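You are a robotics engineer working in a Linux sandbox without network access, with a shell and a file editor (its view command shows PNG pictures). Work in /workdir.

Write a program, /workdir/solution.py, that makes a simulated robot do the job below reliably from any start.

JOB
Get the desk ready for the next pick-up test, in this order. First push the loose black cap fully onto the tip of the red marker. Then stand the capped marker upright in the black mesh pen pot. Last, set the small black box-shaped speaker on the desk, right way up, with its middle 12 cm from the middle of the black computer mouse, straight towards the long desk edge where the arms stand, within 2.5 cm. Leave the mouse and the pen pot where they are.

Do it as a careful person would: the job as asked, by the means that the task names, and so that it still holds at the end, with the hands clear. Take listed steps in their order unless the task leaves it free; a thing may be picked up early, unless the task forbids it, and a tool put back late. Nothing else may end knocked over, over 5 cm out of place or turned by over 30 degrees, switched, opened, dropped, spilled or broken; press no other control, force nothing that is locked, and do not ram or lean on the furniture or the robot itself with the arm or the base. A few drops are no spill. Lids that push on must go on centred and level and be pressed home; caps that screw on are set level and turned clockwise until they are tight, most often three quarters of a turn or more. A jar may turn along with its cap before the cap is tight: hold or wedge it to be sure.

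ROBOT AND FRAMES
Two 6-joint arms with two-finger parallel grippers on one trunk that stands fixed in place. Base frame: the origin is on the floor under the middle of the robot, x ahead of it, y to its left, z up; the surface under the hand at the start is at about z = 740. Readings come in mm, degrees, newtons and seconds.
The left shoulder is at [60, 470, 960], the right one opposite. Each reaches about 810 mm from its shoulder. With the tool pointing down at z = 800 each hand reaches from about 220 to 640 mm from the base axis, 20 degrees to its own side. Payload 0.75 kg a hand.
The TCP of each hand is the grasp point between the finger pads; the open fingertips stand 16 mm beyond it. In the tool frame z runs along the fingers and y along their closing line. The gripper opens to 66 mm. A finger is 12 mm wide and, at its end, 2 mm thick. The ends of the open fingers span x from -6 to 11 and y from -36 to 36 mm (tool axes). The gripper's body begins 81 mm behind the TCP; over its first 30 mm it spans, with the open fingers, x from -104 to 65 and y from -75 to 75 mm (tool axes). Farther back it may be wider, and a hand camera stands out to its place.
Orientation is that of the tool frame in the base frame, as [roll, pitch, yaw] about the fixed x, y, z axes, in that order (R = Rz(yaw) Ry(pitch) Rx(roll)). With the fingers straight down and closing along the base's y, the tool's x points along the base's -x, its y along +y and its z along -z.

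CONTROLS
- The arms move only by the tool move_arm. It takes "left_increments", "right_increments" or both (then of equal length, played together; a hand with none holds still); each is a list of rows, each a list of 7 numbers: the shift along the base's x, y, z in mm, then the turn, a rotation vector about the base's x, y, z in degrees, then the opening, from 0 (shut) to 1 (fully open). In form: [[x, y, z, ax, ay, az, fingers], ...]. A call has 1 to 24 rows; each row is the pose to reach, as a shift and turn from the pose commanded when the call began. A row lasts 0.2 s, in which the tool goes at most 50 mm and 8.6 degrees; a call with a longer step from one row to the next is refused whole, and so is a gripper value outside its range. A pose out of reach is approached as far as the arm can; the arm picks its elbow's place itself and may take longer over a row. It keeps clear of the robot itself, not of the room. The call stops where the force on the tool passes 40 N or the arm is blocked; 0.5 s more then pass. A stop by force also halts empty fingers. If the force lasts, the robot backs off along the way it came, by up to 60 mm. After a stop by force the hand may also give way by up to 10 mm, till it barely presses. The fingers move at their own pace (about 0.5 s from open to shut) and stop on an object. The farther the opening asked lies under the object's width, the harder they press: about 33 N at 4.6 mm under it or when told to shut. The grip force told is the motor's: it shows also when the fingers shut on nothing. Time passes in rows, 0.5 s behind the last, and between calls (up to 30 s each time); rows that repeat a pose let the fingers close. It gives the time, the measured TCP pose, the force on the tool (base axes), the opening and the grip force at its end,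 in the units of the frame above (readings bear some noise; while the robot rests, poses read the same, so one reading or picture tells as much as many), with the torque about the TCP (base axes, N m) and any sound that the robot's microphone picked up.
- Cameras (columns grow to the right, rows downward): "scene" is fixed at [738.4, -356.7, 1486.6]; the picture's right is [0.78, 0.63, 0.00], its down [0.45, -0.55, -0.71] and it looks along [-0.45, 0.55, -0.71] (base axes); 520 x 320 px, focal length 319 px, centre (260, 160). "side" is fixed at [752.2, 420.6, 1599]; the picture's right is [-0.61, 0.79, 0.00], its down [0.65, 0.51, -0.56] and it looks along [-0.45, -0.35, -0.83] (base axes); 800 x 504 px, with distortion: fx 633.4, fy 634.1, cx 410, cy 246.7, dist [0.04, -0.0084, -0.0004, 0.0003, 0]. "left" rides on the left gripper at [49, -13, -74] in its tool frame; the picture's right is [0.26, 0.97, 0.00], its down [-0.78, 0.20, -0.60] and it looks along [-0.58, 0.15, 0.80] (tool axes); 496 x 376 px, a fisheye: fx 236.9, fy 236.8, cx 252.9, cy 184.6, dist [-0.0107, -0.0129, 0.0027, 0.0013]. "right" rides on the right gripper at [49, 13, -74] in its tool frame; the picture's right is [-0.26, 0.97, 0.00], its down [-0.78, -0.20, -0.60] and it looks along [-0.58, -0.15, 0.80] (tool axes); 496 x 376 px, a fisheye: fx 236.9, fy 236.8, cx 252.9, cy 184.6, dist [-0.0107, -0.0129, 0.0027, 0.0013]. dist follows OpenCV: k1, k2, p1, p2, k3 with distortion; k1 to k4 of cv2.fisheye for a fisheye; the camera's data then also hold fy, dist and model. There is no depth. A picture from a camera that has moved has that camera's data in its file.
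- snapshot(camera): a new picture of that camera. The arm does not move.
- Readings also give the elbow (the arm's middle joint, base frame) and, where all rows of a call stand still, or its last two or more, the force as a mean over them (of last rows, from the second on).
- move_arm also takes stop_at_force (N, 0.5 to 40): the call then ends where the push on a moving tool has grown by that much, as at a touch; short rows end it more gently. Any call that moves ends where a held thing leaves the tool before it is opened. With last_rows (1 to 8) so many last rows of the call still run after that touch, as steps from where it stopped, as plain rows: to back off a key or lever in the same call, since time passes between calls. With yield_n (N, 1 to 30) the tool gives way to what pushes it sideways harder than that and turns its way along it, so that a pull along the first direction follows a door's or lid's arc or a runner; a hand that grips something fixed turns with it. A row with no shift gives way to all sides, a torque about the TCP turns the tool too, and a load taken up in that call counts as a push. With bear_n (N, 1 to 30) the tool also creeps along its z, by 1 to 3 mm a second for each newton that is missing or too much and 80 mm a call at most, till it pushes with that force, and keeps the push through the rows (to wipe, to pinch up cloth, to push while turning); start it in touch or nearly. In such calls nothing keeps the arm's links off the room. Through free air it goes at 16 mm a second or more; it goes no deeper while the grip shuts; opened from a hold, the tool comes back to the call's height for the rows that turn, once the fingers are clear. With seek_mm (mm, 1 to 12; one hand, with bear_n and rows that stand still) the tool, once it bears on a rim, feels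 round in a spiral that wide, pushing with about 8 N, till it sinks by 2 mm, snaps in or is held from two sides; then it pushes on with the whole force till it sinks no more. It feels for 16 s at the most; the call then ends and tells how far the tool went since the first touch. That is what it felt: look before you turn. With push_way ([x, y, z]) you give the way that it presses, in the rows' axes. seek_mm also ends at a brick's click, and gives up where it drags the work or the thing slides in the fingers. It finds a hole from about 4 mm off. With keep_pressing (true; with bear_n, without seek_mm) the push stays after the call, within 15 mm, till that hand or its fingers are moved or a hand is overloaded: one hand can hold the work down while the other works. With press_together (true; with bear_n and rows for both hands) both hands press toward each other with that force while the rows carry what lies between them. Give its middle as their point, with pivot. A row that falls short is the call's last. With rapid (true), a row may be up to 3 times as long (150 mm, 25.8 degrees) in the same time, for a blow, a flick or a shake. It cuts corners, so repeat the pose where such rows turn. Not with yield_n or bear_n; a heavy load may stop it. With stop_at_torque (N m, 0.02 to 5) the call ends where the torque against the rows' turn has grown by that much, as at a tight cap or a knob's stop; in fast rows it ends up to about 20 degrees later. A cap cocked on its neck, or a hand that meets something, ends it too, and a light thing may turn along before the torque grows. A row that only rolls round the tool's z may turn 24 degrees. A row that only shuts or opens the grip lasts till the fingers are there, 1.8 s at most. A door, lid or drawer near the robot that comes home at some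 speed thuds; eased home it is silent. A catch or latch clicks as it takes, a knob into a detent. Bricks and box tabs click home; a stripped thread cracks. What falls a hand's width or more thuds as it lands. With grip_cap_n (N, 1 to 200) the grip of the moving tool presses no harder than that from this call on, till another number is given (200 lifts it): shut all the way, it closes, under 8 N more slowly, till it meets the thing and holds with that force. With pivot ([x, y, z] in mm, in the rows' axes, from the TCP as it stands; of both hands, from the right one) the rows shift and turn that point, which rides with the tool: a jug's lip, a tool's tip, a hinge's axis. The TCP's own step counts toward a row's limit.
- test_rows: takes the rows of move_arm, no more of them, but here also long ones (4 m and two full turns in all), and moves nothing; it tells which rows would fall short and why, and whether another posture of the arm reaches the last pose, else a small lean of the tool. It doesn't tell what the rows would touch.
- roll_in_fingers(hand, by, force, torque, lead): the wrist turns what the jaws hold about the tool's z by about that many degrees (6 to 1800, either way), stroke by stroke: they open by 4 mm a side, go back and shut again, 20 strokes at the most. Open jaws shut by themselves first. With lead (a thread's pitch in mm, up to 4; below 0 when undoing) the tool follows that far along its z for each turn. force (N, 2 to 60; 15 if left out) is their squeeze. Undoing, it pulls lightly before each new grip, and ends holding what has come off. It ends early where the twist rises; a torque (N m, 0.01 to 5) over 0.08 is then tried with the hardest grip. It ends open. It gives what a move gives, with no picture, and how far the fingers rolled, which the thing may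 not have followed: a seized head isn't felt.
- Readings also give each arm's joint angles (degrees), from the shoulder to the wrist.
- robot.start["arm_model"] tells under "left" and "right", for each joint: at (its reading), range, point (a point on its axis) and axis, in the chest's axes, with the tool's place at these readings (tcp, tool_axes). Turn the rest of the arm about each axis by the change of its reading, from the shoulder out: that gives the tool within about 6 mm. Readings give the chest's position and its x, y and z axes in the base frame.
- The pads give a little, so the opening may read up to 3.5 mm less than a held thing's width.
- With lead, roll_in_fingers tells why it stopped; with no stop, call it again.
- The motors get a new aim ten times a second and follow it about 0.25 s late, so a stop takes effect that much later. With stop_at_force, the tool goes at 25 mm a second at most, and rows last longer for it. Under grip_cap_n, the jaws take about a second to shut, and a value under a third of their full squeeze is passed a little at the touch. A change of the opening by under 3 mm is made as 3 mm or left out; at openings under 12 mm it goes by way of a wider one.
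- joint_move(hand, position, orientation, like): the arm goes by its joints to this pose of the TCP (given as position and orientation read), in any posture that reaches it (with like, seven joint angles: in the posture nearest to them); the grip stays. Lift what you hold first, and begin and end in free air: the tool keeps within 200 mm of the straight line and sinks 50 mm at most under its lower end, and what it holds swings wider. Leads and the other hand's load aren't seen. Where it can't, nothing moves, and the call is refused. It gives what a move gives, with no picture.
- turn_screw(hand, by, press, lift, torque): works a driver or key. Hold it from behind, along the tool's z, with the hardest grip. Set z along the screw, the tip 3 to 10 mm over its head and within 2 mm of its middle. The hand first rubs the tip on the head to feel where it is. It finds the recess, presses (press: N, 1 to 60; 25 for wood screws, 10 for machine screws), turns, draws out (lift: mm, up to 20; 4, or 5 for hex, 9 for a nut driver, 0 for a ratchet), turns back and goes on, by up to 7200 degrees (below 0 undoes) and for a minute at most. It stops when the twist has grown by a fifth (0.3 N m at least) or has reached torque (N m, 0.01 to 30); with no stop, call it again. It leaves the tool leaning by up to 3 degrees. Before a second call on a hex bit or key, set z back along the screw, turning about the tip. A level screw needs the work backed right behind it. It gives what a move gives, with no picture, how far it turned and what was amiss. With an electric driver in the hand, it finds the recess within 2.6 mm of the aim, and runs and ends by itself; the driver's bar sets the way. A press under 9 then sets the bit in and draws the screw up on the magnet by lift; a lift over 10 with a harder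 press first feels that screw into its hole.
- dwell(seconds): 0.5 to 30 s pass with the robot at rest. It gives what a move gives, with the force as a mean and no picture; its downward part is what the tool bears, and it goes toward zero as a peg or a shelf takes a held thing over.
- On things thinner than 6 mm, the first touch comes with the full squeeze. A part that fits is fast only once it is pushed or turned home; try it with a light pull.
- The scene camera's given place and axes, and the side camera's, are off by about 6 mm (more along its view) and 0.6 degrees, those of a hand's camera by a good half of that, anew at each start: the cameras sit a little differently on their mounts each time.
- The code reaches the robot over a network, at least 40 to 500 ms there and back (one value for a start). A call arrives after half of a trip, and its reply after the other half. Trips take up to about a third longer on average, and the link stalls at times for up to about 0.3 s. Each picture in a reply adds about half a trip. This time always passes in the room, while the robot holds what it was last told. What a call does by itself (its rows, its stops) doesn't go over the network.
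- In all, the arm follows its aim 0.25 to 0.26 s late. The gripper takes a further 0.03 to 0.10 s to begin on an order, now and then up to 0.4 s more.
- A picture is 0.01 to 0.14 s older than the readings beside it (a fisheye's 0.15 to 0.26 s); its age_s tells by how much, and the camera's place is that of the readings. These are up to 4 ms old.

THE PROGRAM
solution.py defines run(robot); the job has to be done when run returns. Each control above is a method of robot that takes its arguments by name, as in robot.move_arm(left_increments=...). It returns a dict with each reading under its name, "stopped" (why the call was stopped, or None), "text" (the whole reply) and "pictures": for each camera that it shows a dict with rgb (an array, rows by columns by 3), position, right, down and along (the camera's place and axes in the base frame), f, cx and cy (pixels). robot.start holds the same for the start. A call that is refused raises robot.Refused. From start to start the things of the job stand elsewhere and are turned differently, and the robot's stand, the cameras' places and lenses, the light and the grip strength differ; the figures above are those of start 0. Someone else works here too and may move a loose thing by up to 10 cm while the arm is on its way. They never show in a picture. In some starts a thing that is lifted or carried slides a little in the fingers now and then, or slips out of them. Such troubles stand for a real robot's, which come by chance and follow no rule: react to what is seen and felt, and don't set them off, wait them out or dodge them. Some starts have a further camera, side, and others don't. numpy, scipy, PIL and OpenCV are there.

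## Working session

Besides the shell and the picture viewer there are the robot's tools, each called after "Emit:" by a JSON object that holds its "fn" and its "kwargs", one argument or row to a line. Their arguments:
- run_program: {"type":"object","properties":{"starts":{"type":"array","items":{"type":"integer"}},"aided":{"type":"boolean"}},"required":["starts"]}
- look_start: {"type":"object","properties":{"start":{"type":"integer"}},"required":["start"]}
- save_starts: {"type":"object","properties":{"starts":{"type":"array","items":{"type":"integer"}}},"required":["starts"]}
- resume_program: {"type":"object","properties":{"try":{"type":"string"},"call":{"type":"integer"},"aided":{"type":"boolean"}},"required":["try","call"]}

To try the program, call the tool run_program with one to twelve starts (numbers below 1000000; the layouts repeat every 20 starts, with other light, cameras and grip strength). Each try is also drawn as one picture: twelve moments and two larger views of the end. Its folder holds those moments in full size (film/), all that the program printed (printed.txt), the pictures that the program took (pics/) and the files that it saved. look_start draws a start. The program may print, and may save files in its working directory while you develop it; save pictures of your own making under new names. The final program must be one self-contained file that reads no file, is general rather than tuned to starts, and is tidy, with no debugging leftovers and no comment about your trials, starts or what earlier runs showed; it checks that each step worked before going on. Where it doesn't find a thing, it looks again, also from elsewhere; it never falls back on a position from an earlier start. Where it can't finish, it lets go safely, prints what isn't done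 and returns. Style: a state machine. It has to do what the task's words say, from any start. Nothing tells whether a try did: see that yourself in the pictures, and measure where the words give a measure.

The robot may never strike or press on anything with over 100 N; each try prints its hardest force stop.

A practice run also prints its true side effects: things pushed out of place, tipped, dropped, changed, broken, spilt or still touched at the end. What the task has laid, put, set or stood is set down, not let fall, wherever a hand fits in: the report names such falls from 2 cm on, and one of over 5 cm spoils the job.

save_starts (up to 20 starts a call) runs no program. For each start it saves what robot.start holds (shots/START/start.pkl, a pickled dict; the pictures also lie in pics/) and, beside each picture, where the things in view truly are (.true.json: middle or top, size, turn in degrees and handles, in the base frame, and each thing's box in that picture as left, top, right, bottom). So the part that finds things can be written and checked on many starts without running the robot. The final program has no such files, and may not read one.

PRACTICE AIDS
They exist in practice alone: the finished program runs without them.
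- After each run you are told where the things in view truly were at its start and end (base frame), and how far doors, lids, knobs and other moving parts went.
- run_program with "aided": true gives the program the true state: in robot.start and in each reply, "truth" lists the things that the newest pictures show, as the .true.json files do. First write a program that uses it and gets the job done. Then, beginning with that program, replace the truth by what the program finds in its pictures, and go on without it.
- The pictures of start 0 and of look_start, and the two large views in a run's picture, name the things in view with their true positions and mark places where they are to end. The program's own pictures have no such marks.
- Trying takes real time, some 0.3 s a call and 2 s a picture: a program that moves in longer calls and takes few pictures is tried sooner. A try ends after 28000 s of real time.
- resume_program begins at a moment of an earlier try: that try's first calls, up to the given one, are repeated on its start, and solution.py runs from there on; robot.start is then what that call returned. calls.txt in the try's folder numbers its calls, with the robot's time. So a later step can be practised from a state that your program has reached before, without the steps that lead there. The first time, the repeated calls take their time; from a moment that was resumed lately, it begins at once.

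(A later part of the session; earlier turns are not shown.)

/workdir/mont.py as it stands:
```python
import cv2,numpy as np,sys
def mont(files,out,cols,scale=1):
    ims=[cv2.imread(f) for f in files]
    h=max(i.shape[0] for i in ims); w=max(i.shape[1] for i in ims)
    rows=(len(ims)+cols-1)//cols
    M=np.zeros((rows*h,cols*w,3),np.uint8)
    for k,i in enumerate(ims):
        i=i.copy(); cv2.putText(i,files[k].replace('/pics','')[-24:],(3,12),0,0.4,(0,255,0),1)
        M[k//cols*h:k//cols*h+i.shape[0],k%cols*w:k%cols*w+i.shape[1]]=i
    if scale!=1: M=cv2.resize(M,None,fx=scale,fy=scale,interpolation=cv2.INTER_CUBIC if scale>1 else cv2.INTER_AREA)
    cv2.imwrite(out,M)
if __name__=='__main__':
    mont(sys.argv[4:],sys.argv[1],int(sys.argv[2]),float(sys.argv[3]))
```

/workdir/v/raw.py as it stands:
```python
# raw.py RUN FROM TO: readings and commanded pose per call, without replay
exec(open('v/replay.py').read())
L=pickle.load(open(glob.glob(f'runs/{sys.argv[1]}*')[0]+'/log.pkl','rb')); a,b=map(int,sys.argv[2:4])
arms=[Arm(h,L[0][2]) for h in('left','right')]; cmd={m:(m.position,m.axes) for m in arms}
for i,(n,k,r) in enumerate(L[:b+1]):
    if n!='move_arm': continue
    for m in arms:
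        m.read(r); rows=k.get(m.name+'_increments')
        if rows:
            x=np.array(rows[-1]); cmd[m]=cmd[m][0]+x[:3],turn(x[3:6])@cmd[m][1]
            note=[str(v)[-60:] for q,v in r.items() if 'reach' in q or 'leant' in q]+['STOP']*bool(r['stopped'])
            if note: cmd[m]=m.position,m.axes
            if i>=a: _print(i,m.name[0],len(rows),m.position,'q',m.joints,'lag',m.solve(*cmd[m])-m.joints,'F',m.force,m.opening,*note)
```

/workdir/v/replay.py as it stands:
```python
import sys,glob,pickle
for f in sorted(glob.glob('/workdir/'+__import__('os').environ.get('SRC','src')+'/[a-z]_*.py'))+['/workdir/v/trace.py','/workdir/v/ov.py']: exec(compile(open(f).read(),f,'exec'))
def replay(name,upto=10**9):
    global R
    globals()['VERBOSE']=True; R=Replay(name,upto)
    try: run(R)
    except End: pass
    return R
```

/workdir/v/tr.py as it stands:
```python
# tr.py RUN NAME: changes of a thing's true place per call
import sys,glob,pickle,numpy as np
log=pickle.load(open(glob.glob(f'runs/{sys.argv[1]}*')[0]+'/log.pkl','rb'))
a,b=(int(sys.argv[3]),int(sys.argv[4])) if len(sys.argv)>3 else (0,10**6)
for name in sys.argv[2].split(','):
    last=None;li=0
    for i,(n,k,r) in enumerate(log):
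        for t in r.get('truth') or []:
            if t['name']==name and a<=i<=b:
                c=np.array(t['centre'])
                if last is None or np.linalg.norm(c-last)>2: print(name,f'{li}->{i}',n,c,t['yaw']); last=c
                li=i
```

```bash
cd /workdir; cat src/f_plan.py; sed -n 1,200p src/b_shapes.py
```

```text
# ---------------------------------------------------------------- planning

DOWN = frame(X, -Y)     # the tool's axes with the fingers straight down


@dataclass(frozen=True)
class Grips:
    """The ways to take a thing off the desk."""
    height: float       # of the point between the pads
    clear: float        # height of the fingertips
    opening: float      # of the fingers on their way down
    places: tuple       # of that point, along the thing's heading
    headings: tuple     # of the tool's x, from the thing's heading
    pitches: tuple      # the most welcome one first
    rolls: tuple = (0,)
    twists: tuple = (0,)
    offset: float = 0   # of the point between the pads from their middle line, along the tool's x


ROLLS = (0, -6, 6, -12, 12)
SQUARE = (0, 90, 180, 270)
ALL_ROUND = tuple(range(0, 360, 10))
GRIPS = {MARKER: Grips(6, 0.5, 30, (8,), (0,), (28, 21), ROLLS),
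         CAP: Grips(37, 27, 40, (0,), ALL_ROUND, (-35, -28, -42), offset=-2),
         FALLEN_CAP: Grips(6.5, 0.5, 30, (-12,), (0,), (34, 26), ROLLS),
         CAPPED: Grips(6, 0.5, 30, (55,), (180,), (34, 26), ROLLS),
         SPEAKER: Grips(10, 1.5, 66, (0,), SQUARE, (-10, 5, -24, 20, -35, -43), (0, -7, 7), (0, -15, 15)),
         OVERTURNED: Grips(10, 1.5, 66, (0,), SQUARE, (-48,), (0, -7, 7), (0, -15, 15)),
         ON_SIDE: Grips(17.5, 9.5, 66, (0,), (90,), (42,)),
         ON_END: Grips(23, 15, 66, (0,), (90,), (42,))}


def grip_sets(shape):
    """The grips on a shape, in sets that each hold it in the same way."""
    sets = [GRIPS[shape]]
    if sets[0].headings == SQUARE:
        sets = [replace(sets[0], headings=(0, 180), opening=54), replace(sets[0], headings=(90, 270))]
    return [replace(grips, pitches=(pitch,)) for grips in sets for pitch in grips.pitches]


def any_grips(shape):
    """All ways to take a thing that is only to be put elsewhere."""
    if shape is CAP:
        return GRIPS[CAP]
    if shape.name == 'speaker':
        headings = (90, 270) if shape in (ON_SIDE, ON_END) else SQUARE
        return replace(GRIPS[SPEAKER], height=GRIPS[shape].height, clear=GRIPS[shape].clear, headings=headings)
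    places = {MARKER: (0, 22, -22, -46), CAPPED: (0, 26, -26, 52, -52), FALLEN_CAP: (0, 14, -14)}[shape]
    return replace(GRIPS[shape], opening=25, places=places, headings=(0, 180), pitches=(0, 15, -15, 30, -30, -42),
                   rolls=ROLLS + (-20, 20))


@dataclass
class Pose:
    """A pose of the tool, what it costs, and how the thing sits in the fingers there."""
    cost: float = np.inf
    position: np.ndarray = None
    axes: np.ndarray = None
    held: Held = None

    def back(self, distance):
        return self.position - distance * self.axes[:, 2]


def cheapest(arm, positions, axes, costs, ways, things, opening):
    """The index and the cost of the best of many poses, each with the shifts from which it is approached."""
    joints = arm.solve(positions + ways, axes)
    costs = costs + arm.strain(joints).max(0)
    best = 0, np.inf
    for few in np.array_split(np.argsort(costs), len(costs) // 40 + 1):
        if costs[few[0]] >= best[1]:
            break
        gaps = gap_to_room(arm.spheres(joints[:, few], opening, False), things).min(0)
        totals = costs[few] + crowding(gaps) + (np.maximum(14 - gaps, 0) / 2) ** 2
        best = min(best, (few[np.argmin(totals)], totals.min()), key=lambda pair: pair[1])
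    return best


def unlike(axes, like):
    """What it costs to turn away from axes that were chosen before, if any."""
    return 0 if like is None else (norm(turn_vector(axes @ like.T)) / 12) ** 2


def grasp_poses(thing, grips):
    """Positions, axes and costs of all grips on a thing, and how each holds it."""
    place, heading, pitch, roll, twist = grid(grips.places, grips.headings, grips.pitches, grips.rolls, grips.twists).T
    level = about(Z, heading) @ DOWN @ about(Y, pitch)
    ahead, along = -level[:, 2, 0], -level[:, 2, 2]
    depth = FINGERTIP + (5 * abs(ahead) + grips.clear - grips.height) / along
    pads, points = PAD + grips.offset * X + depth[:, None] * Z, place[:, None] * X + grips.height * Z
    axes = about(Z, thing.heading + heading + twist) @ about(X, roll) @ DOWN @ about(Y, pitch)
    raised = np.radians(abs(roll))[:, None] * (thing.shape.size[1] / 2 + 3) * Z
    positions = thing.base + points @ about(Z, thing.heading).T + raised - apply(axes, pads)
    costs = (roll / 8) ** 2 + (twist / 13) ** 2 + (place / 60) ** 2 + abs(pitch - GRIPS[thing.shape].pitches[0]) / 25
    if thing.shape is SPEAKER:
        costs += np.where(heading % 180, 1, 1.5 * (pitch < -30))    # its long sides catch on slanting fingers
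    rest = about(Z, heading * (thing.shape.period == 0)) @ thing.shape.axes     # a round thing faces the hand
    return positions, axes, costs, inverse(level) @ rest, pads + apply(inverse(level), thing.shape.origin - points)


def plan_grasp(arm, thing, grips, others, like=None):
    """The best grip on a thing."""
    positions, axes, costs, held_axes, held_origins = grasp_poses(thing, grips)
    ways = -np.array([0, 40, 100])[:, None, None] * axes[..., 2]
    best, cost = cheapest(arm, positions, axes, costs + unlike(axes, like), ways, others, grips.opening)
    return Pose(cost, positions[best], axes[best], Held(thing.shape, held_axes[best], held_origins[best]))


def plan_set_down(arm, held, spots, headings, others, costs=0):
    """The best way to set a held thing down, of the given spots and headings."""
    positions, axes = held.tool_pose(*held.shape.pose(np.insert(spots, 2, DESK, axis=-1), headings))
    ways = np.stack([0 * positions, 0 * positions + 30 * Z, -60 * axes[..., 2]])
    best, cost = cheapest(arm, positions, axes, costs, ways, others, GRIPS[held.shape].opening)
    return Pose(cost, positions[best], axes[best], held)


def plan_levelling(arm, axes, origin, others):
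    """The pose that puts a held thing into a pose on the desk, as nearly level as the hand can hold it."""
    held, parts = arm.held, np.linspace(1, 0, 5)
    level_position, level_axes = held.tool_pose(axes, origin)
    tools = turn(parts[:, None] * turn_vector(level_axes @ arm.axes.T)) @ arm.axes
    positions = level_position + (level_axes - tools) @ PINCH
    best, cost = cheapest(arm, positions, tools, 40 * (1 - parts), np.zeros((1, 1, 3)), others, arm.opening)
    return Pose(cost, positions[best], tools[best], held)


def plan_delivery(arm, held, spot, others):
    return plan_set_down(arm, held, np.tile(spot, (len(ALL_ROUND), 1)), np.array(ALL_ROUND), others)


def bare_spots(shape, aside, others, eyes):
    """Places and headings for a thing, at these distances to the left, and what their lack of room costs."""
    options = grid(np.arange(290, 520, 30), aside, np.arange(0, 360, 20))
    bases, headings = np.insert(options[:, :2], 2, DESK, axis=1), options[:, 2]
    ends = bases + np.array([-0.5, 0, 0.5])[:, None, None] * shape.size[0] * about(Z, headings)[..., 0]
    room = np.min([eyes.room_at(ends) - 15] + [thing.distance(ends) - 0.7 * thing.shape.size[2] for thing in others],
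                  axis=(0, 1))
    return bases, headings, 2 * crowding(0.4 * room)


def plan_waiting(arm, ahead, others, eyes):
    """Where a hand may keep its load just over the desk, out of the other hand's way and about so far ahead."""
    bases, headings, costs = bare_spots(arm.held.shape, arm.side * np.arange(230, 360, 30), others, eyes)
    return plan_set_down(arm, arm.held, bases[:, :2], headings, others, costs + abs(bases[:, 0] - ahead) / 100)


def plan_relay(arm, held, takers, others, eyes):
    """The best way to set a held thing on bare desk, where one of the takers has a good grip on it."""
    shape = held.shape
    bases, headings, costs = bare_spots(shape, np.arange(-210, 211, 30), others, eyes)
    grips = replace(GRIPS[shape], rolls=(0,), twists=(0,), pitches=GRIPS[shape].pitches[:2])
    positions, axes, grip_costs, _, _ = grasp_poses(Thing(shape, np.zeros(3), 0), grips)
    rests = about(Z, headings)[:, None]
    taking = np.min([taker.strain(taker.solve(bases[:, None] + apply(rests, positions), rests @ axes)) + grip_costs
                     for taker in takers], axis=(0, 2))
    costs += norm(bases - arm.position) / 300
    setting = arm.strain(arm.solve(*held.tool_pose(*shape.pose(bases, headings))))
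    few = np.argsort(costs + setting + 2 * taking)[:80]
    taking = [min(plan_grasp(taker, Thing(shape, bases[k], headings[k]), grips, others).cost for taker in takers)
              for k in few]
    return plan_set_down(arm, held, bases[few, :2], headings[few], others, costs[few] + 2 * np.array(taking))


def plan_standing(arm, held, pot, others, like=None):
    """The best way to stand the capped marker in the pot, leaning a little towards the wall near its foot."""
    heading, lean = grid(ALL_ROUND, [-7, 7]).T
    axes = about(Z, heading) @ about(Y, lean) @ frame(Z, Y)
    feet = pot.base + 13 * unit(axes[..., 0] * [1, 1, 0]) + 4 * Z
    positions, tools = held.tool_pose(axes, feet + MARKER_LENGTH * axes[..., 0])
    ways = np.array([0, 60, 115])[:, None, None] * Z
    towards_hand = dot(axes[..., :2, 0], tools[..., :2, 2]) < 0
    best, cost = cheapest(arm, positions, tools, 0.5 * towards_hand + unlike(tools, like), ways, others, 40)
    return Pose(cost, positions[best], tools[best], held)


def with_cap_on(cap):
    """How the capped marker sits in the fingers that hold its cap."""
    return Held(CAPPED, cap.axes * [-1, -1, 1], cap.origin - CAP_DEPTH * cap.axes[:, 0])


def tipped_up(held):
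    """How a speaker that is not upright sits in the same fingers, after a quarter turn towards upright."""
    x, y, z = held.axes.T
    if held.shape is OVERTURNED:
        shape, side = (ON_END, x) if abs(x[2]) > abs(y[2]) else (ON_SIDE, y)
        axes = frame(np.cross(side, z) * np.sign(side[2]), z)
    else:
        along = x if held.shape is ON_SIDE else z
        shape, axes = SPEAKER, frame(along, np.cross(along, y))
    return Held(shape, axes, held.origin + (held.shape.size[2] * z - shape.size[2] * axes[:, 2]) / 2)


def plan_meeting(holder, capper, things, eyes, random):
    """The meeting poses in which the hands are at ease, and both cameras see the parts against bare desk."""
    arms = holder, capper, capper, capper
    middle = np.array([370, 0, DESK + 190, 0, 20, 180, 0])
    widths = np.array([70, 90, 50, 90, 25, 110, 12])
    options, costs = np.empty((0, 8)), np.empty(0)
    for count, narrowing in ((9000, 0), (1500, 0.2), (800, 0.08)):
        if narrowing:
            trials = options[np.argsort(costs)[random.integers(0, 10, count)]]
            trials[:, :7] += narrowing * widths * random.normal(size=(count, 7))
        else:
            trials = np.c_[middle + widths * random.normal(size=(count, 7)), random.choice([-1, 1], count)]
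        poses = meeting_poses(holder, capper, trials)
        joints = [arm.solve(*pose) for arm, pose in zip(arms, poses)]
        cost = ((trials[:, 6] / 14) ** 2 + abs(trials[:, 2] - DESK) / 100 + (np.minimum(trials[:, 4], 0) / 8) ** 2
                + sum(Arm.strain(q) + np.maximum(Arm.STRETCHED + 8 - q[:, 2], 0) / 2 for q in joints[:3])
                + 0.1 * Arm.strain(joints[3]))
        few = np.argsort(cost)[:160]
        spheres = [arm.spheres(q[few]) for arm, q in zip(arms, joints)]
        gaps = [np.minimum(gap_to_room(each, things), each[0][..., 2].min(-1) - DESK) for each in spheres]
        cost = (cost[few] + crowding(gap_between(*[(c[:, r > 7.5], r[r > 7.5]) for c, r in spheres[:2]]))
                + crowding(gaps[0] / 2) + crowding(np.min([gaps[1], gaps[2], gaps[3] + 10], axis=0) / 2))
        for position, axes in poses[:2]:
            eye = position[few] + apply(axes[few], HAND_CAMERA)
            ray = unit(trials[few, :3] - eye)
            behind = eye + ray * ((DESK + np.c_[[0, 40, 80]] - eye[:, 2]) / np.minimum(ray[:, 2], -0.01))[..., None]
            room = np.min([eyes.room_at(behind[0]), *[thing.distance(behind).min(0) for thing in things]], axis=0)
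            cost += 7 * np.clip(1 - room / 80, 0, 1) ** 2
        options, costs = np.vstack([options, trials[few]]), np.append(costs, cost)
    return [Pose(costs.min(), *pose) for pose in meeting_poses(holder, capper, options[np.argmin(costs)])]


def meeting_poses(holder, capper, values):
    """Tool poses of the marker's hand, and of the cap's hand with the cap home, just before the tip and well off it.

    The values are the tip's place; the marker's bearing, slope and roll; and the roll between the hands,
    as its excess over a quarter turn and its sense.
    """
    bearing, slope, roll, excess, sense = np.moveaxis(values[..., 3:], -1, 0)
    marker = about(Z, bearing) @ about(Y, -slope) @ about(X, roll)
    cap = marker @ about(X, sense * (90 + excess)) * [-1, -1, 1]
    return [holder.held.tool_pose(marker, values[..., :3])] + [
        capper.held.tool_pose(cap, values[..., :3] + gap * marker[..., 0]) for gap in (-CAP_DEPTH, FIRST_GAP, 80)]


# ---------------------------------------------------------------- shapes
# An outline is what an eye sees of a shape's rim: points, outward normals and the colour inside.

BLACK, RED = 0, 1
MARKER_LENGTH, CAP_LENGTH, CAP_DEPTH = 126.0, 50.0, 38.0
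POT_RADIUS, POT_HEIGHT = 40.0, 98.0


def ring(radius, count=24):
    angles = np.linspace(0, 2 * np.pi, count, endpoint=False)
    return radius * np.stack([np.cos(angles), np.sin(angles)], -1)


def disc_x(x, radius):
    return np.insert(ring(radius), 0, x, axis=1)


def disc_z(z, radius):
    return np.insert(ring(radius, 36), 2, z, axis=1)


def hull_outline(corners, eye, count, colour=BLACK):
    """Outline of a convex body."""
    middle = corners.mean(0)
    axes = frame(middle - eye, [0.31, 0.83, 0.47])
    seen = (corners - eye) @ axes
    flat = 100 * seen[:, 1:] / seen[:, :1]
    order = cv2.convexHull(flat.astype(np.float32), returnPoints=False)[:, 0]
    order = np.append(order, order[0])
    lengths = np.append(0, np.cumsum(norm(np.diff(flat[order], axis=0))))
    along = (np.arange(count) + 0.5) * lengths[-1] / count
    side = np.searchsorted(lengths, along) - 1
    tangents = corners[order[side + 1]] - corners[order[side]]
    points = corners[order[side]] + tangents * ((along - lengths[side]) / np.diff(lengths)[side])[:, None]
    normals = unit(np.cross(tangents, points - eye))
    return points, normals * np.sign(dot(normals, points - middle))[:, None], np.full(count, colour)


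def joined(*outlines):
    return tuple(np.concatenate(part) for part in zip(*outlines))


def only(outline, keep):
    return tuple(part[keep(outline[0])] for part in outline)


def marker_outline(eye):
    """The red parts of the marker; its tip is at the origin and points along x."""
    across = unit(np.cross(X, eye))
    facing = np.cross(across, X)
    back = np.r_[3:37:3, 41:57:3, 91:121:3].astype(float)
    radius = np.interp(back, [0, 9, 10, 19, 37.9, 38, 88, 121], [0.7, 2.0, 2.4, 4.2, 4.7, 6, 6, 4.8])
    parts = [(-back[:, None] * X + side * radius[:, None] * across, np.tile(side * across, (len(back), 1)))
             for side in (-1, 1)]
    angles = np.radians([55, 72, 90, 108, 125])[:, None]
    for x, size, outward in ((0, 0.5, 1), (-58, 6, -1), (-87.5, 6, 1), (-121.5, 4.8, -1)):
        points = x * X + size * (np.cos(angles) * across + np.sin(angles) * facing)
        parts.append((points, np.tile(outward * X, (len(points), 1))))
    points, normals = joined(*parts)
    return points, normals, np.full(len(points), RED)


CAP_CORNERS = np.vstack([disc_x(0, 6.5), disc_x(-47, 6.5), disc_x(-CAP_LENGTH, 4.8)])


def cap_outline(eye):
    """The cap; its mouth is at the origin and opens along x, and its closed end bears a red disc."""
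    points, normals, colours = hull_outline(CAP_CORNERS, eye, 56)
    if unit(eye + CAP_LENGTH * X)[0] < -0.3 and norm(eye) < 400:
        colours[points[:, 0] < 0.3 - CAP_LENGTH] = RED
    return points, normals, colours


def capped_outline(eye):
    """The marker with the cap on, in the marker's axes."""
    points, normals, colours = cap_outline((eye + CAP_DEPTH * X) * [-1, -1, 1])
    cap = points * [-1, -1, 1] - CAP_DEPTH * X, normals * [-1, -1, 1], colours
    return joined(only(marker_outline(eye), lambda p: p[:, 0] < -CAP_DEPTH),
                  only(cap, lambda p: p[:, 0] > 2 - CAP_DEPTH))


def mouse_corners():
    sections = [(-53, 6, 10), (-48, 17, 19), (-38, 26, 29), (-22, 31, 37), (-5, 31, 39), (15, 30, 36),
                (35, 28, 29), (47, 23, 22), (53, 14, 17)]
    arch = [(1, 0.05), (1, 0.35), (0.85, 0.68), (0.5, 0.92), (0.15, 1)]
    return np.array([(x, side * width * a, height * b)
                     for x, width, height in sections for a, b in arch for side in (-1, 1)])


MOUSE_CORNERS = mouse_corners()


def mouse_outline(eye):
    return hull_outline(MOUSE_CORNERS, eye, 60)


def pot_outline(eye):
    return joined(hull_outline(np.vstack([disc_z(0, 39.5), disc_z(4, 39.5)]), eye, 44),
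                  hull_outline(disc_z(POT_HEIGHT - 1.5, POT_RADIUS), eye, 36))


def finger_outline(eye):
    """The edges of the fully open fingers, in the tool's axes."""
    edges = [((7.4, 34, 16.8), (15.5, 50, -22), 16, X), ((7.4, 32.7, 16.8), (-2.3, 32.7, 16.8), 5, Z),
             ((-2.3, 32.7, 16.8), (-18.9, 37, -35), 14, -X)]
    parts = []
    for mirror in ([1, 1, 1], [1, -1, 1]):
        for start, end, count, outward in edges:
            points = np.linspace(start, end, count + 2)[1:-1] * mirror
            normals = unit(np.cross(points[-1] - points[0], points - eye))
            parts.append((points, normals * np.sign(normals @ outward)[:, None], np.full(count, BLACK)))
    return joined(*parts)


@dataclass(frozen=True, eq=False)
class Shape:
    """A thing in one way of resting on the desk."""
    name: str
    outline: object
    size: tuple                 # length along its heading, width, height
    rounding: float             # of its corners, seen from above
    period: float               # it looks the same after this turn; 0 if it is round
    least: float                # score that a sighting needs
    probe: tuple                # a point on it that has the colour below
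    colour: int = BLACK
    origin: tuple = (0, 0, 0)   # of its outline, from the desk under its middle
    axes: np.ndarray = field(default_factory=lambda: np.eye(3))
    dome: float = 0             # rounding of its upper edges
    front: np.ndarray = None    # the way that the speaker's cone or the cap's red end faces

    def pose(self, base, heading):
        rest = about(Z, heading)
        return rest @ self.axes, base + apply(rest, self.origin)

    def widened(self, margin):
        return replace(self, size=np.add(self.size, (2 * margin, 2 * margin, 0)), rounding=self.rounding + margin)


def speaker_shape(size, least, front=None):
    corners = grid([-0.5, 0.5], [-0.5, 0.5], [0, 1]) * np.subtract(size, 1)
    return Shape('speaker', lambda eye: hull_outline(corners, eye, 48), size, 2, 180, least, corners[-1] - 4,
                 front=front)


MARKER = Shape('marker', marker_outline, (126, 12, 12), 6, 360, 0.38, (20, 0, 6), RED, (63, 0, 6))
CAPPED = Shape('marker', capped_outline, (138, 13, 13), 6, 360, 0.38, (-45, 0, 6), RED, (57, 0, 6))
CAP = Shape('cap', cap_outline, (14, 14, 50), 7, 0, 0.42, (0, 0, 20), axes=frame(-Z, Y))
FALLEN_CAP = Shape('cap', cap_outline, (50, 14, 14), 6, 360, 0.5, (0, 0, 6), origin=(25, 0, 6.5), front=-X)
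MOUSE = Shape('mouse', mouse_outline, (106, 62, 39), 22, 360, 0.46, (0, 24, 10), dome=22)
SPEAKER = speaker_shape((46, 35, 20), 0.42, Z)
OVERTURNED = speaker_shape((46, 35, 20), 0.42, -Z)
ON_SIDE = speaker_shape((46, 20, 35), 0.5)      # the cone of these two is taken to face along their -y
ON_END = speaker_shape((35, 20, 46), 0.5)
POT = Shape('pot', pot_outline, (80, 80, POT_HEIGHT), 40, 0, 0.27, (0, 0, 3))
FULL_POT = replace(POT, size=(90, 90, 142), rounding=45)


@dataclass(eq=False)
class Thing:
    """A shape at a place on the desk, with its score and the camera's skew where it was seen."""
    shape: Shape
    base: np.ndarray
    heading: float
    score: float = 1.0
    skew: np.ndarray = field(default_factory=lambda: np.zeros(3))

    @property
    def xy(self):
        return self.base[:2]

    def pose(self):
        return self.shape.pose(self.base, self.heading)

    def near(self, other, distance, angle):
        return (self.shape is other.shape and norm(self.xy - other.xy) < distance
                and abs(wrap(self.heading - other.heading, self.shape.period or 1)) < angle)

    def distance(self, points):
        """From points to the rounded box that holds the thing."""
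        size, rounding, dome = np.array(self.shape.size), self.shape.rounding, self.shape.dome
        local = (points - np.append(self.xy, DESK)) @ about(Z, self.heading)
        beside = norm(np.maximum(abs(local[..., :2]) - size[:2] / 2 + rounding, 0)) - rounding + dome
        above = local[..., 2] - size[2] + dome
        within = np.minimum(np.maximum(beside, above), 0)
        return np.hypot(np.maximum(beside, 0), np.maximum(above, 0)) + within - dome
```

```bash
cd /workdir; SRC=src_056 python3 v/raw.py 056_start274 232 244 | cut -c1-240; python3 v/tr.py 056_start274 'red marker,red marker cap,pen pot' 225 260; python3 v/tr.py 056_start274 'mouse mat'; cat v/mont.py; python3 v/mont.py 056_start274 222 225 232 244 248
```

```text
233 r 3 [246.1  74.3 883.4] q [ 82.9  36.4  80.7 -50.   49.9  92.4] lag [-0.1  0.4 -0.2  0.3 -0.  -0.5] F [1.9, 3.5, 5.2] 12.0
234 r 2 [247.4  72.9 877.9] q [ 82.7  36.6  81.5 -50.6  49.   92.7] lag [-0.3  0.4 -0.4  0.4  0.2 -0.4] F [-0.8, 5.2, 5.1] 12.0
235 r 2 [247.6  72.9 875.9] q [ 82.7  36.7  81.9 -51.3  48.5  93.2] lag [ 0.   0.7 -0.6  0.8  0.3 -0.3] F [-0.2, 9.0, 7.1] 12.0
236 r 2 [247.2  74.5 876.1] q [ 82.7  36.7  81.9 -51.8  48.1  94.3] lag [-0.   1.  -1.3  1.1  0.4 -0.9] F [-0.5, -2.6, 7.2] 12.0
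237 r 3 [247.6  75.4 876. ] q [ 82.7  36.8  82.1 -52.5  47.7  94.7] lag [-0.   1.4 -1.4  1.5  0.8 -0.7] F [-1.6, -12.9, 6.1] 12.0
238 r 4 [247.7  76.2 875.6] q [ 82.8  36.8  82.2 -53.1  47.3  95.3] lag [-0.1  1.7 -1.4  1.7  0.8 -0.8] F [-1.0, -5.5, 9.2] 11.7
239 r 2 [246.4  75.3 876. ] q [ 82.8  36.8  81.8 -51.8  48.1  93.4] lag [-0.1  0.4 -1.4  1.6  1.2 -0.9] F [0.1, -4.2, 2.6] 11.7
240 r 2 [245.8  73.7 875.2] q [ 82.8  36.8  81.8 -51.2  48.5  93.3] lag [-0.1  0.4 -1.4  1.1  0.8 -0.8] F [0.2, -4.4, -0.1] 39.8
241 r 5 [211.1  56.2 917.5] q [ 86.8  29.5  85.8 -49.1  53.4  92.3] lag [-0.1 -1.6 -0.9  0.8  0.6 -0.6] F [2.6, 15.2, -5.6] 39.8
red marker 0->225 snapshot [149.  70. 931.] -163.0
red marker 225->226 move_arm [274.  86. 935.] -162.0
red marker 226->227 move_arm [273.  85. 924.] -162.0
red marker 227->228 move_arm [275.  83. 854.] -162.0
red marker 228->229 move_arm [273.  86. 856.] -161.0
red marker 232->233 move_arm [272.  82. 822.] -160.0
red marker 233->234 move_arm [273.  81. 816.] -160.0
red marker 235->236 move_arm [273.  83. 814.] -159.0
red marker 237->238 move_arm [272.  85. 814.] -158.0
red marker 238->239 move_arm [271.  83. 814.] -157.0
red marker 239->240 move_arm [302.  87. 800.] -100.0
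red marker cap 0->225 snapshot [144.  71. 981.] -58.0
red marker cap 225->226 move_arm [266.  83. 985.] -57.0
red marker cap 226->227 move_arm [265.  83. 974.] -57.0
red marker cap 227->228 move_arm [267.  81. 903.] -57.0
red marker cap 228->229 move_arm [265.  84. 906.] -57.0
red marker cap 232->233 move_arm [262.  79. 871.] -56.0
red marker cap 233->234 move_arm [263.  78. 865.] -55.0
red marker cap 235->236 move_arm [263.  80. 864.] -55.0
red marker cap 237->238 move_arm [264.  82. 863.] -53.0
red marker cap 238->239 move_arm [262.  80. 863.] -52.0
red marker cap 239->240 move_arm [328.  96. 842.] -4.0
pen pot 0->225 snapshot [297.  88. 789.] -51.0
pen pot 237->238 move_arm [297.  91. 789.] -53.0
mouse mat 0->0 start [520. 270. 742.] -87.0
mouse mat 59->60 move_arm [510. 268. 742.] -94.0
mouse mat 65->66 move_arm [507. 268. 742.] -96.0
mouse mat 69->70 move_arm [504. 267. 742.] -98.0
# mont.py RUN call... : the pictures taken at these calls
import sys,cv2,numpy as np,glob,pickle
run=glob.glob(f'/workdir/runs/{sys.argv[1]}*')[0]
log=pickle.load(open(run+'/log.pkl','rb'))
files={c:sorted(glob.glob(f'{run}/pics/*_{c}.png'),key=lambda f:int(f.split('/')[-1].split('_')[0])) for c in('left','right','scene','side')}
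at={}
for i,(n,k,r) in enumerate(log):
    for c in (r.get('pictures') or {}): at.setdefault(i,[]).append(files[c].pop(0))
ims=[]
for n in sys.argv[2:]:
    im=cv2.imread(at[int(n)][0]); h=400; im=cv2.resize(im,(int(im.shape[1]*h/im.shape[0]),h)); cv2.putText(im,n,(3,14),0,0.5,(0,255,0),1); ims.append(im)
cv2.imwrite('/workdir/v/a.png',np.hstack(ims))
```

```bash
cd /workdir; cat src/e_eyes.py; grep -n "def touch_down" -A32 src/d_arm.py
```

```text
# ---------------------------------------------------------------- looking

class Eyes:
    """Finds things with all cameras, and keeps a map of where the desk is bare."""
    CELL = 10
    CELLS = grid(np.arange(150, 900, CELL), np.arange(-700, 800, CELL), [DESK]).reshape(75, 150, 3)

    def __init__(self, body):
        self.body = body
        self.hands = {arm.name: arm for arm in body.arms}
        self.cameras = [name for name in ('scene', 'side', 'left', 'right') if name in body.robot.start['pictures']]
        self.errors = {name: np.zeros(6) for name in self.cameras if name not in self.hands}
        self.bare = np.zeros(self.CELLS.shape[:2], bool)
        self.free = np.zeros(self.bare.shape)
        self.views, self.found, self.light = {}, {}, None       # of the last survey

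    def calibrate(self, arm, picture):
        """Find where the hand's camera truly sits, from its view of the open fingers."""
        sight = Sight(View(picture, *arm.carried(*arm.camera)), finger_outline,
                      lambda v: (np.broadcast_to(arm.axes, v.shape + (3,)), arm.position - v @ arm.axes.T))
        doubt = np.zeros(3), 12 * np.eye(3)
        mount, _ = fit([sight], *doubt, search([sight], *doubt), (3, 2, 1, 1))
        if sight.score(mount) > 0.3:
            arm.camera = arm.camera[0], arm.camera[1] + mount

    def view(self, camera, picture=None, loaded=True, masked=None):
        """A camera's view, with the arms masked out, and what they hold too if `loaded`."""
        picture = picture or self.body.robot.snapshot(camera=camera)['pictures'][camera]
        own = self.hands.get(camera)
        if own:
            view = View(picture, *own.carried(*own.camera), own.position, own.skew, 3.0)
        else:
            axes, eye = camera_pose(picture)
            view = View(picture, axes, eye + self.errors[camera][:3], skew=self.errors[camera][3:])
        for arm in masked or self.body.arms:
            centres, radii = arm.spheres(loaded=loaded)
            view.hide(centres, radii + (0.5 if arm is own else 8))
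        return view

    @staticmethod
    def sightings(view, shapes):
        """All places where the shapes fit one view, but for those on a thing found before."""
        taken = np.zeros_like(view.open)
        found = []
        for name in dict.fromkeys(shape.name for shape in shapes):
            seen = []
            for thing in best_first(thing for shape in shapes if shape.name == name
                                    for thing in find(view, shape, taken) if thing.score > shape.least):
                pixels = view.project(placed(view, thing.shape.outline, *view.unskew(*thing.pose(), thing.skew))[0])
                if view.read(taken, (pixels + pixels.mean(0)) / 2).mean() < 0.6 or thing.shape.colour == RED:
                    seen.append((thing, pixels))
            if seen:
                cv2.fillConvexPoly(taken, cv2.convexHull(seen[0][1].round().astype(np.int32)), 1)
            found += [thing for thing, _ in seen]
        return found

    def survey(self, shapes, pictures=None):
        """The things that the cameras agree on, by name, each with the sum of its sightings' scores."""
        views = self.views = {camera: self.view(camera, pictures and pictures[camera]) for camera in self.cameras}
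        found = {camera: self.sightings(view, shapes) for camera, view in views.items()}
        groups = {}
        for camera, things in found.items():
            for thing in things:
                group = {other: next((t for t in found[other] if t.near(thing, 45 + 10 * views[other].doubt, 25)), None)
                         for other in found}
                group = {other: t for other, t in {**group, camera: thing}.items() if t}
                strayed = norm(thing.xy - self.body.trails.get(thing.shape.name, thing.xy)).min()
                score = sum(t.score - 0.6 * t.shape.least for t in group.values()) - max(strayed / 200 - 1, 0)
                if score > groups.get(thing.shape.name, (0.4 * thing.shape.least + 0.17,))[0]:
                    groups[thing.shape.name] = score, group
        self.found = self.adjust(views, groups) if groups else {}
        self.body.trails.update({name: thing.xy for name, thing in self.found.items() if thing.score > 0.6})
        self.map_desk()
        return {name: thing if thing.shape.front is None else self.facing(thing) for name, thing in self.found.items()}

    def facing(self, thing):
        """The speaker or a fallen cap, turned to face the way that its shiny cone or its red end is seen to."""
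        shape, votes = thing.shape, 0
        patch = grid(*[np.linspace(-0.27, 0.27, 9)] * 3) * (1 - abs(shape.front))
        for view in self.views.values():
            seen = refine(view, thing, 8)
            axes, base = view.unskew(about(Z, seen.heading), seen.base, seen.skew)
            for way in (1, -1):
                points = base + ((patch + (way * shape.front + Z) / 2) * shape.size) @ axes.T
                pixels = view.project(points)
                if (seen.score > 0.5 and way * unit(view.eye - points[0]) @ axes @ shape.front > 0.3
                        and view.read(view.open, pixels).min() > 0.9):
                    mark = (view.read(view.maps[RED], pixels).mean() / 0.15 if shape is FALLEN_CAP
                            else view.read(view.light, pixels).std() / 0.065)
                    votes += way * min(mark - 1, 1)
        if votes >= 0:
            return thing
        opposite = {SPEAKER: OVERTURNED, OVERTURNED: SPEAKER}.get(shape, shape)
        return replace(thing, shape=opposite, heading=thing.heading + 180)

    def adjust(self, views, groups):
        """Place the things, and correct the cameras, so that all lines of sight meet."""
        cameras = list(views)
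        middles = np.array([[0, 0, min(next(iter(group.values())).shape.size[2] / 2, 30)]
                            for _, group in groups.values()])
        rays = [(row, cameras.index(camera), views[camera].unskew(np.eye(3), thing.base + middles[row], thing.skew)[1])
                for row, (_, group) in enumerate(groups.values()) for camera, thing in group.items()]
        doubts = np.array([[6.0] * 3 + [3.0] * 3 if camera in self.hands else [7.0] * 3 + [0.55] * 3
                           for camera in cameras])
        known = np.array([self.errors.get(camera, np.zeros(6)) for camera in cameras])

        def split(values):
            return values[:doubts.size].reshape(-1, 6), np.insert(values[doubts.size:].reshape(-1, 2), 2, DESK, axis=1)

        def residuals(values):
            errors, bases = split(values)
            misses = []
            for row, index, seen in rays:
                view = views[cameras[index]]
                point = view.unskew(np.eye(3), bases[row] + middles[row] - errors[index, :3],
                                    view.skew + errors[index, 3:])[1]
                miss = np.cross(unit(seen - view.eye), point - view.eye) / 1.5
                misses.append(miss / (1 + dot(miss, miss) / 9) ** 0.35)
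            return np.append((known + errors) / doubts, misses)

        first = [np.median([thing.xy for thing in group.values()], axis=0) for _, group in groups.values()]
        errors, bases = split(least_squares(residuals, np.append(0 * doubts, first), max_nfev=40).x)
        for camera, error in zip(cameras, errors):
            if camera in self.errors and len(groups) > 2:
                self.errors[camera] = self.errors[camera] + error
        things = {}
        for base, (name, (score, group)) in zip(bases, groups.items()):
            camera = max(group, key=lambda c: group[c].score + (c in self.errors))
            heading = group[camera].heading + (views[camera].skew + errors[cameras.index(camera), 3:]
                                               - group[camera].skew)[2]
            things[name] = Thing(group[camera].shape, base, heading, score)
        return things

    def map_desk(self):
        """Note for each cell of the desk how far the nearest dark or unseen one is; small things do not count."""
        seen, self.light = np.zeros((2, *self.bare.shape), bool)
        for view in self.views.values():
            if not view.fisheye:
                pixels = view.project(view.unskew(np.eye(3), self.CELLS, view.skew)[1])
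                dark = cv2.dilate(view.maps[BLACK], np.ones((3, 3))) >= 0.45
                seen |= view.read(view.open, pixels) > 0.9
                self.light |= view.read(view.open * ~dark, pixels) > 0.9
        self.bare = self.light | (self.bare & ~seen)
        for name in {'marker', 'cap', 'speaker'} & set(self.found):
            self.bare |= self.found[name].distance(self.CELLS) < self.found[name].shape.size[2] + 10
        self.free = self.CELL * cv2.distanceTransform(np.uint8(np.pad(self.bare, 1)), cv2.DIST_L2, 3)[1:-1, 1:-1]

    def gone(self, thing):
        """Whether the last survey has shown bare desk where a large dark thing was."""
        return self.light[norm(self.CELLS[..., :2] - thing.xy) < 22].mean() > 0.8

    def room_at(self, points):
        """How far the desk is bare around points."""
        return View.read(self.free, (points[..., 1::-1] - self.CELLS[0, 0, 1::-1]) / self.CELL)

    def red_in(self, pot):
        """Whether the last survey's pictures show red within the pot."""
        inside = pot.base + np.vstack([disc_z(0, POT_RADIUS), disc_z(POT_HEIGHT, POT_RADIUS)])
        areas = []
        for view in self.views.values():
            pixels = view.project(view.unskew(np.eye(3), inside, view.skew)[1])
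            mask = cv2.fillConvexPoly(np.zeros_like(view.open), cv2.convexHull(pixels.round().astype(np.int32)), 1)
            areas.append((mask * view.maps[RED]).sum() * (norm(pot.base - view.eye) / view.focal[0]) ** 2)
        return max(areas) > 60

    def in_fingers(self, arm, held, guesses):
        """Score and values of a thing's fit between the fingers, for each guess of its drop and their doubt."""
        sight = Sight(self.view(arm.name, loaded=False), held.shape.outline, lambda v: arm.carried(*held.moved(v)))
        priors = [(np.array([0, 0, -drop, 0, 0]), np.diag(doubt ** 2)) for drop, doubt in guesses]
        fits = [fit([sight], *prior, search([sight], *prior), (2.5, 2, 1.5, 1))[0] for prior in priors]
        return [(sight.score(values), values) for values in fits]

    def check_hold(self, arm):
        """See how a held thing sits in the fingers, where it may have slid a little since it was taken."""
        taken, wide = arm.held.as_taken or arm.held, Held.DOUBT * [2, 1.5, 3, 4, 2]
        best = 0.22 if taken.shape.name == 'speaker' else 0.36
        for score, values in self.in_fingers(arm, taken, [(0, Held.DOUBT), (0, wide)]):
            score -= 0.015 * dot(values / wide, values / wide)
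            if score > best and abs(values[3]) < 40:
                arm.held, best = Held(taken.shape, *taken.moved(values), taken), score + 0.06

    def left_behind(self, arm, held, rise):
        """Whether a thing has stayed on the desk, while the hand that let go of it has risen."""
        fits = self.in_fingers(arm, held, [(drop, np.array([4, 4, 1.2, 3, 3])) for drop in (0, rise)])
        risen, stayed = [score - min(0.02 * (values[0] / 4) ** 2, 0.15) for score, values in fits]
        return risen < max(stayed, 0.2)

    def close_look(self, arm, thing, within):
        """The thing as the hand's camera showed it in the last survey, from near by, or None."""
        seen, name = refine(self.views[arm.name], thing, within), thing.shape.name
        confirmed = name in self.found and self.found[name].near(seen, 25, 25)
        if seen.score < (0.2 if name == 'pot' else 0.27 if confirmed else 0.5) or norm(seen.skew) > 14:
            return None
        arm.skew = seen.skew
        return seen


373:    def touch_down(self, arm, position, axes):
374-        """Lower the tool lightly past a pose till the desk bears it; gives the height at which it does.
375-
376-        Well above the pose, only a large lag or force counts as a touch: a small one may be the joints' friction.
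377-        """
378-        for depth in np.arange(position[2] - arm.position[2] + 5, 19, 4):
379-            before = arm.position[2]
380-            self.glide(arm, position - depth * Z, axes, step=6, free=False)
381-            above, stalled = arm.position[2] - position[2], before - arm.position[2] < 1.5 or depth > 9
382-            felt = above < 9 and (arm.force[2] > 6.5 or depth > 5)
383-            lag = np.clip(6 - depth / 2, 3, 6) if felt else 14
384-            if stalled and (above + depth > lag or arm.force[2] > self.FIRM_PUSH):
385-                return arm.position[2]
386-        raise Trouble(f'the {arm.name} hand has not met the desk')
387-
388-    def rest(self):
389-        """Let the joints stop creeping, and read them anew."""
390-        self.send({arm: [[0, 0, 0, 0, 0, 0, arm.grip]] for arm in self.arms})
391-
392-    def open(self, arm, opening):
393-        arm.grip, arm.held = min(opening / FULL_OPENING, 1.0), None
394-        self.send({arm: [[0, 0, 0, 0, 0, 0, arm.grip]] * 2})
395-
396-    def shut(self, arm):
397-        arm.grip = 0.0
398-        self.send({arm: np.zeros((6, 7))})
399-
400-
```

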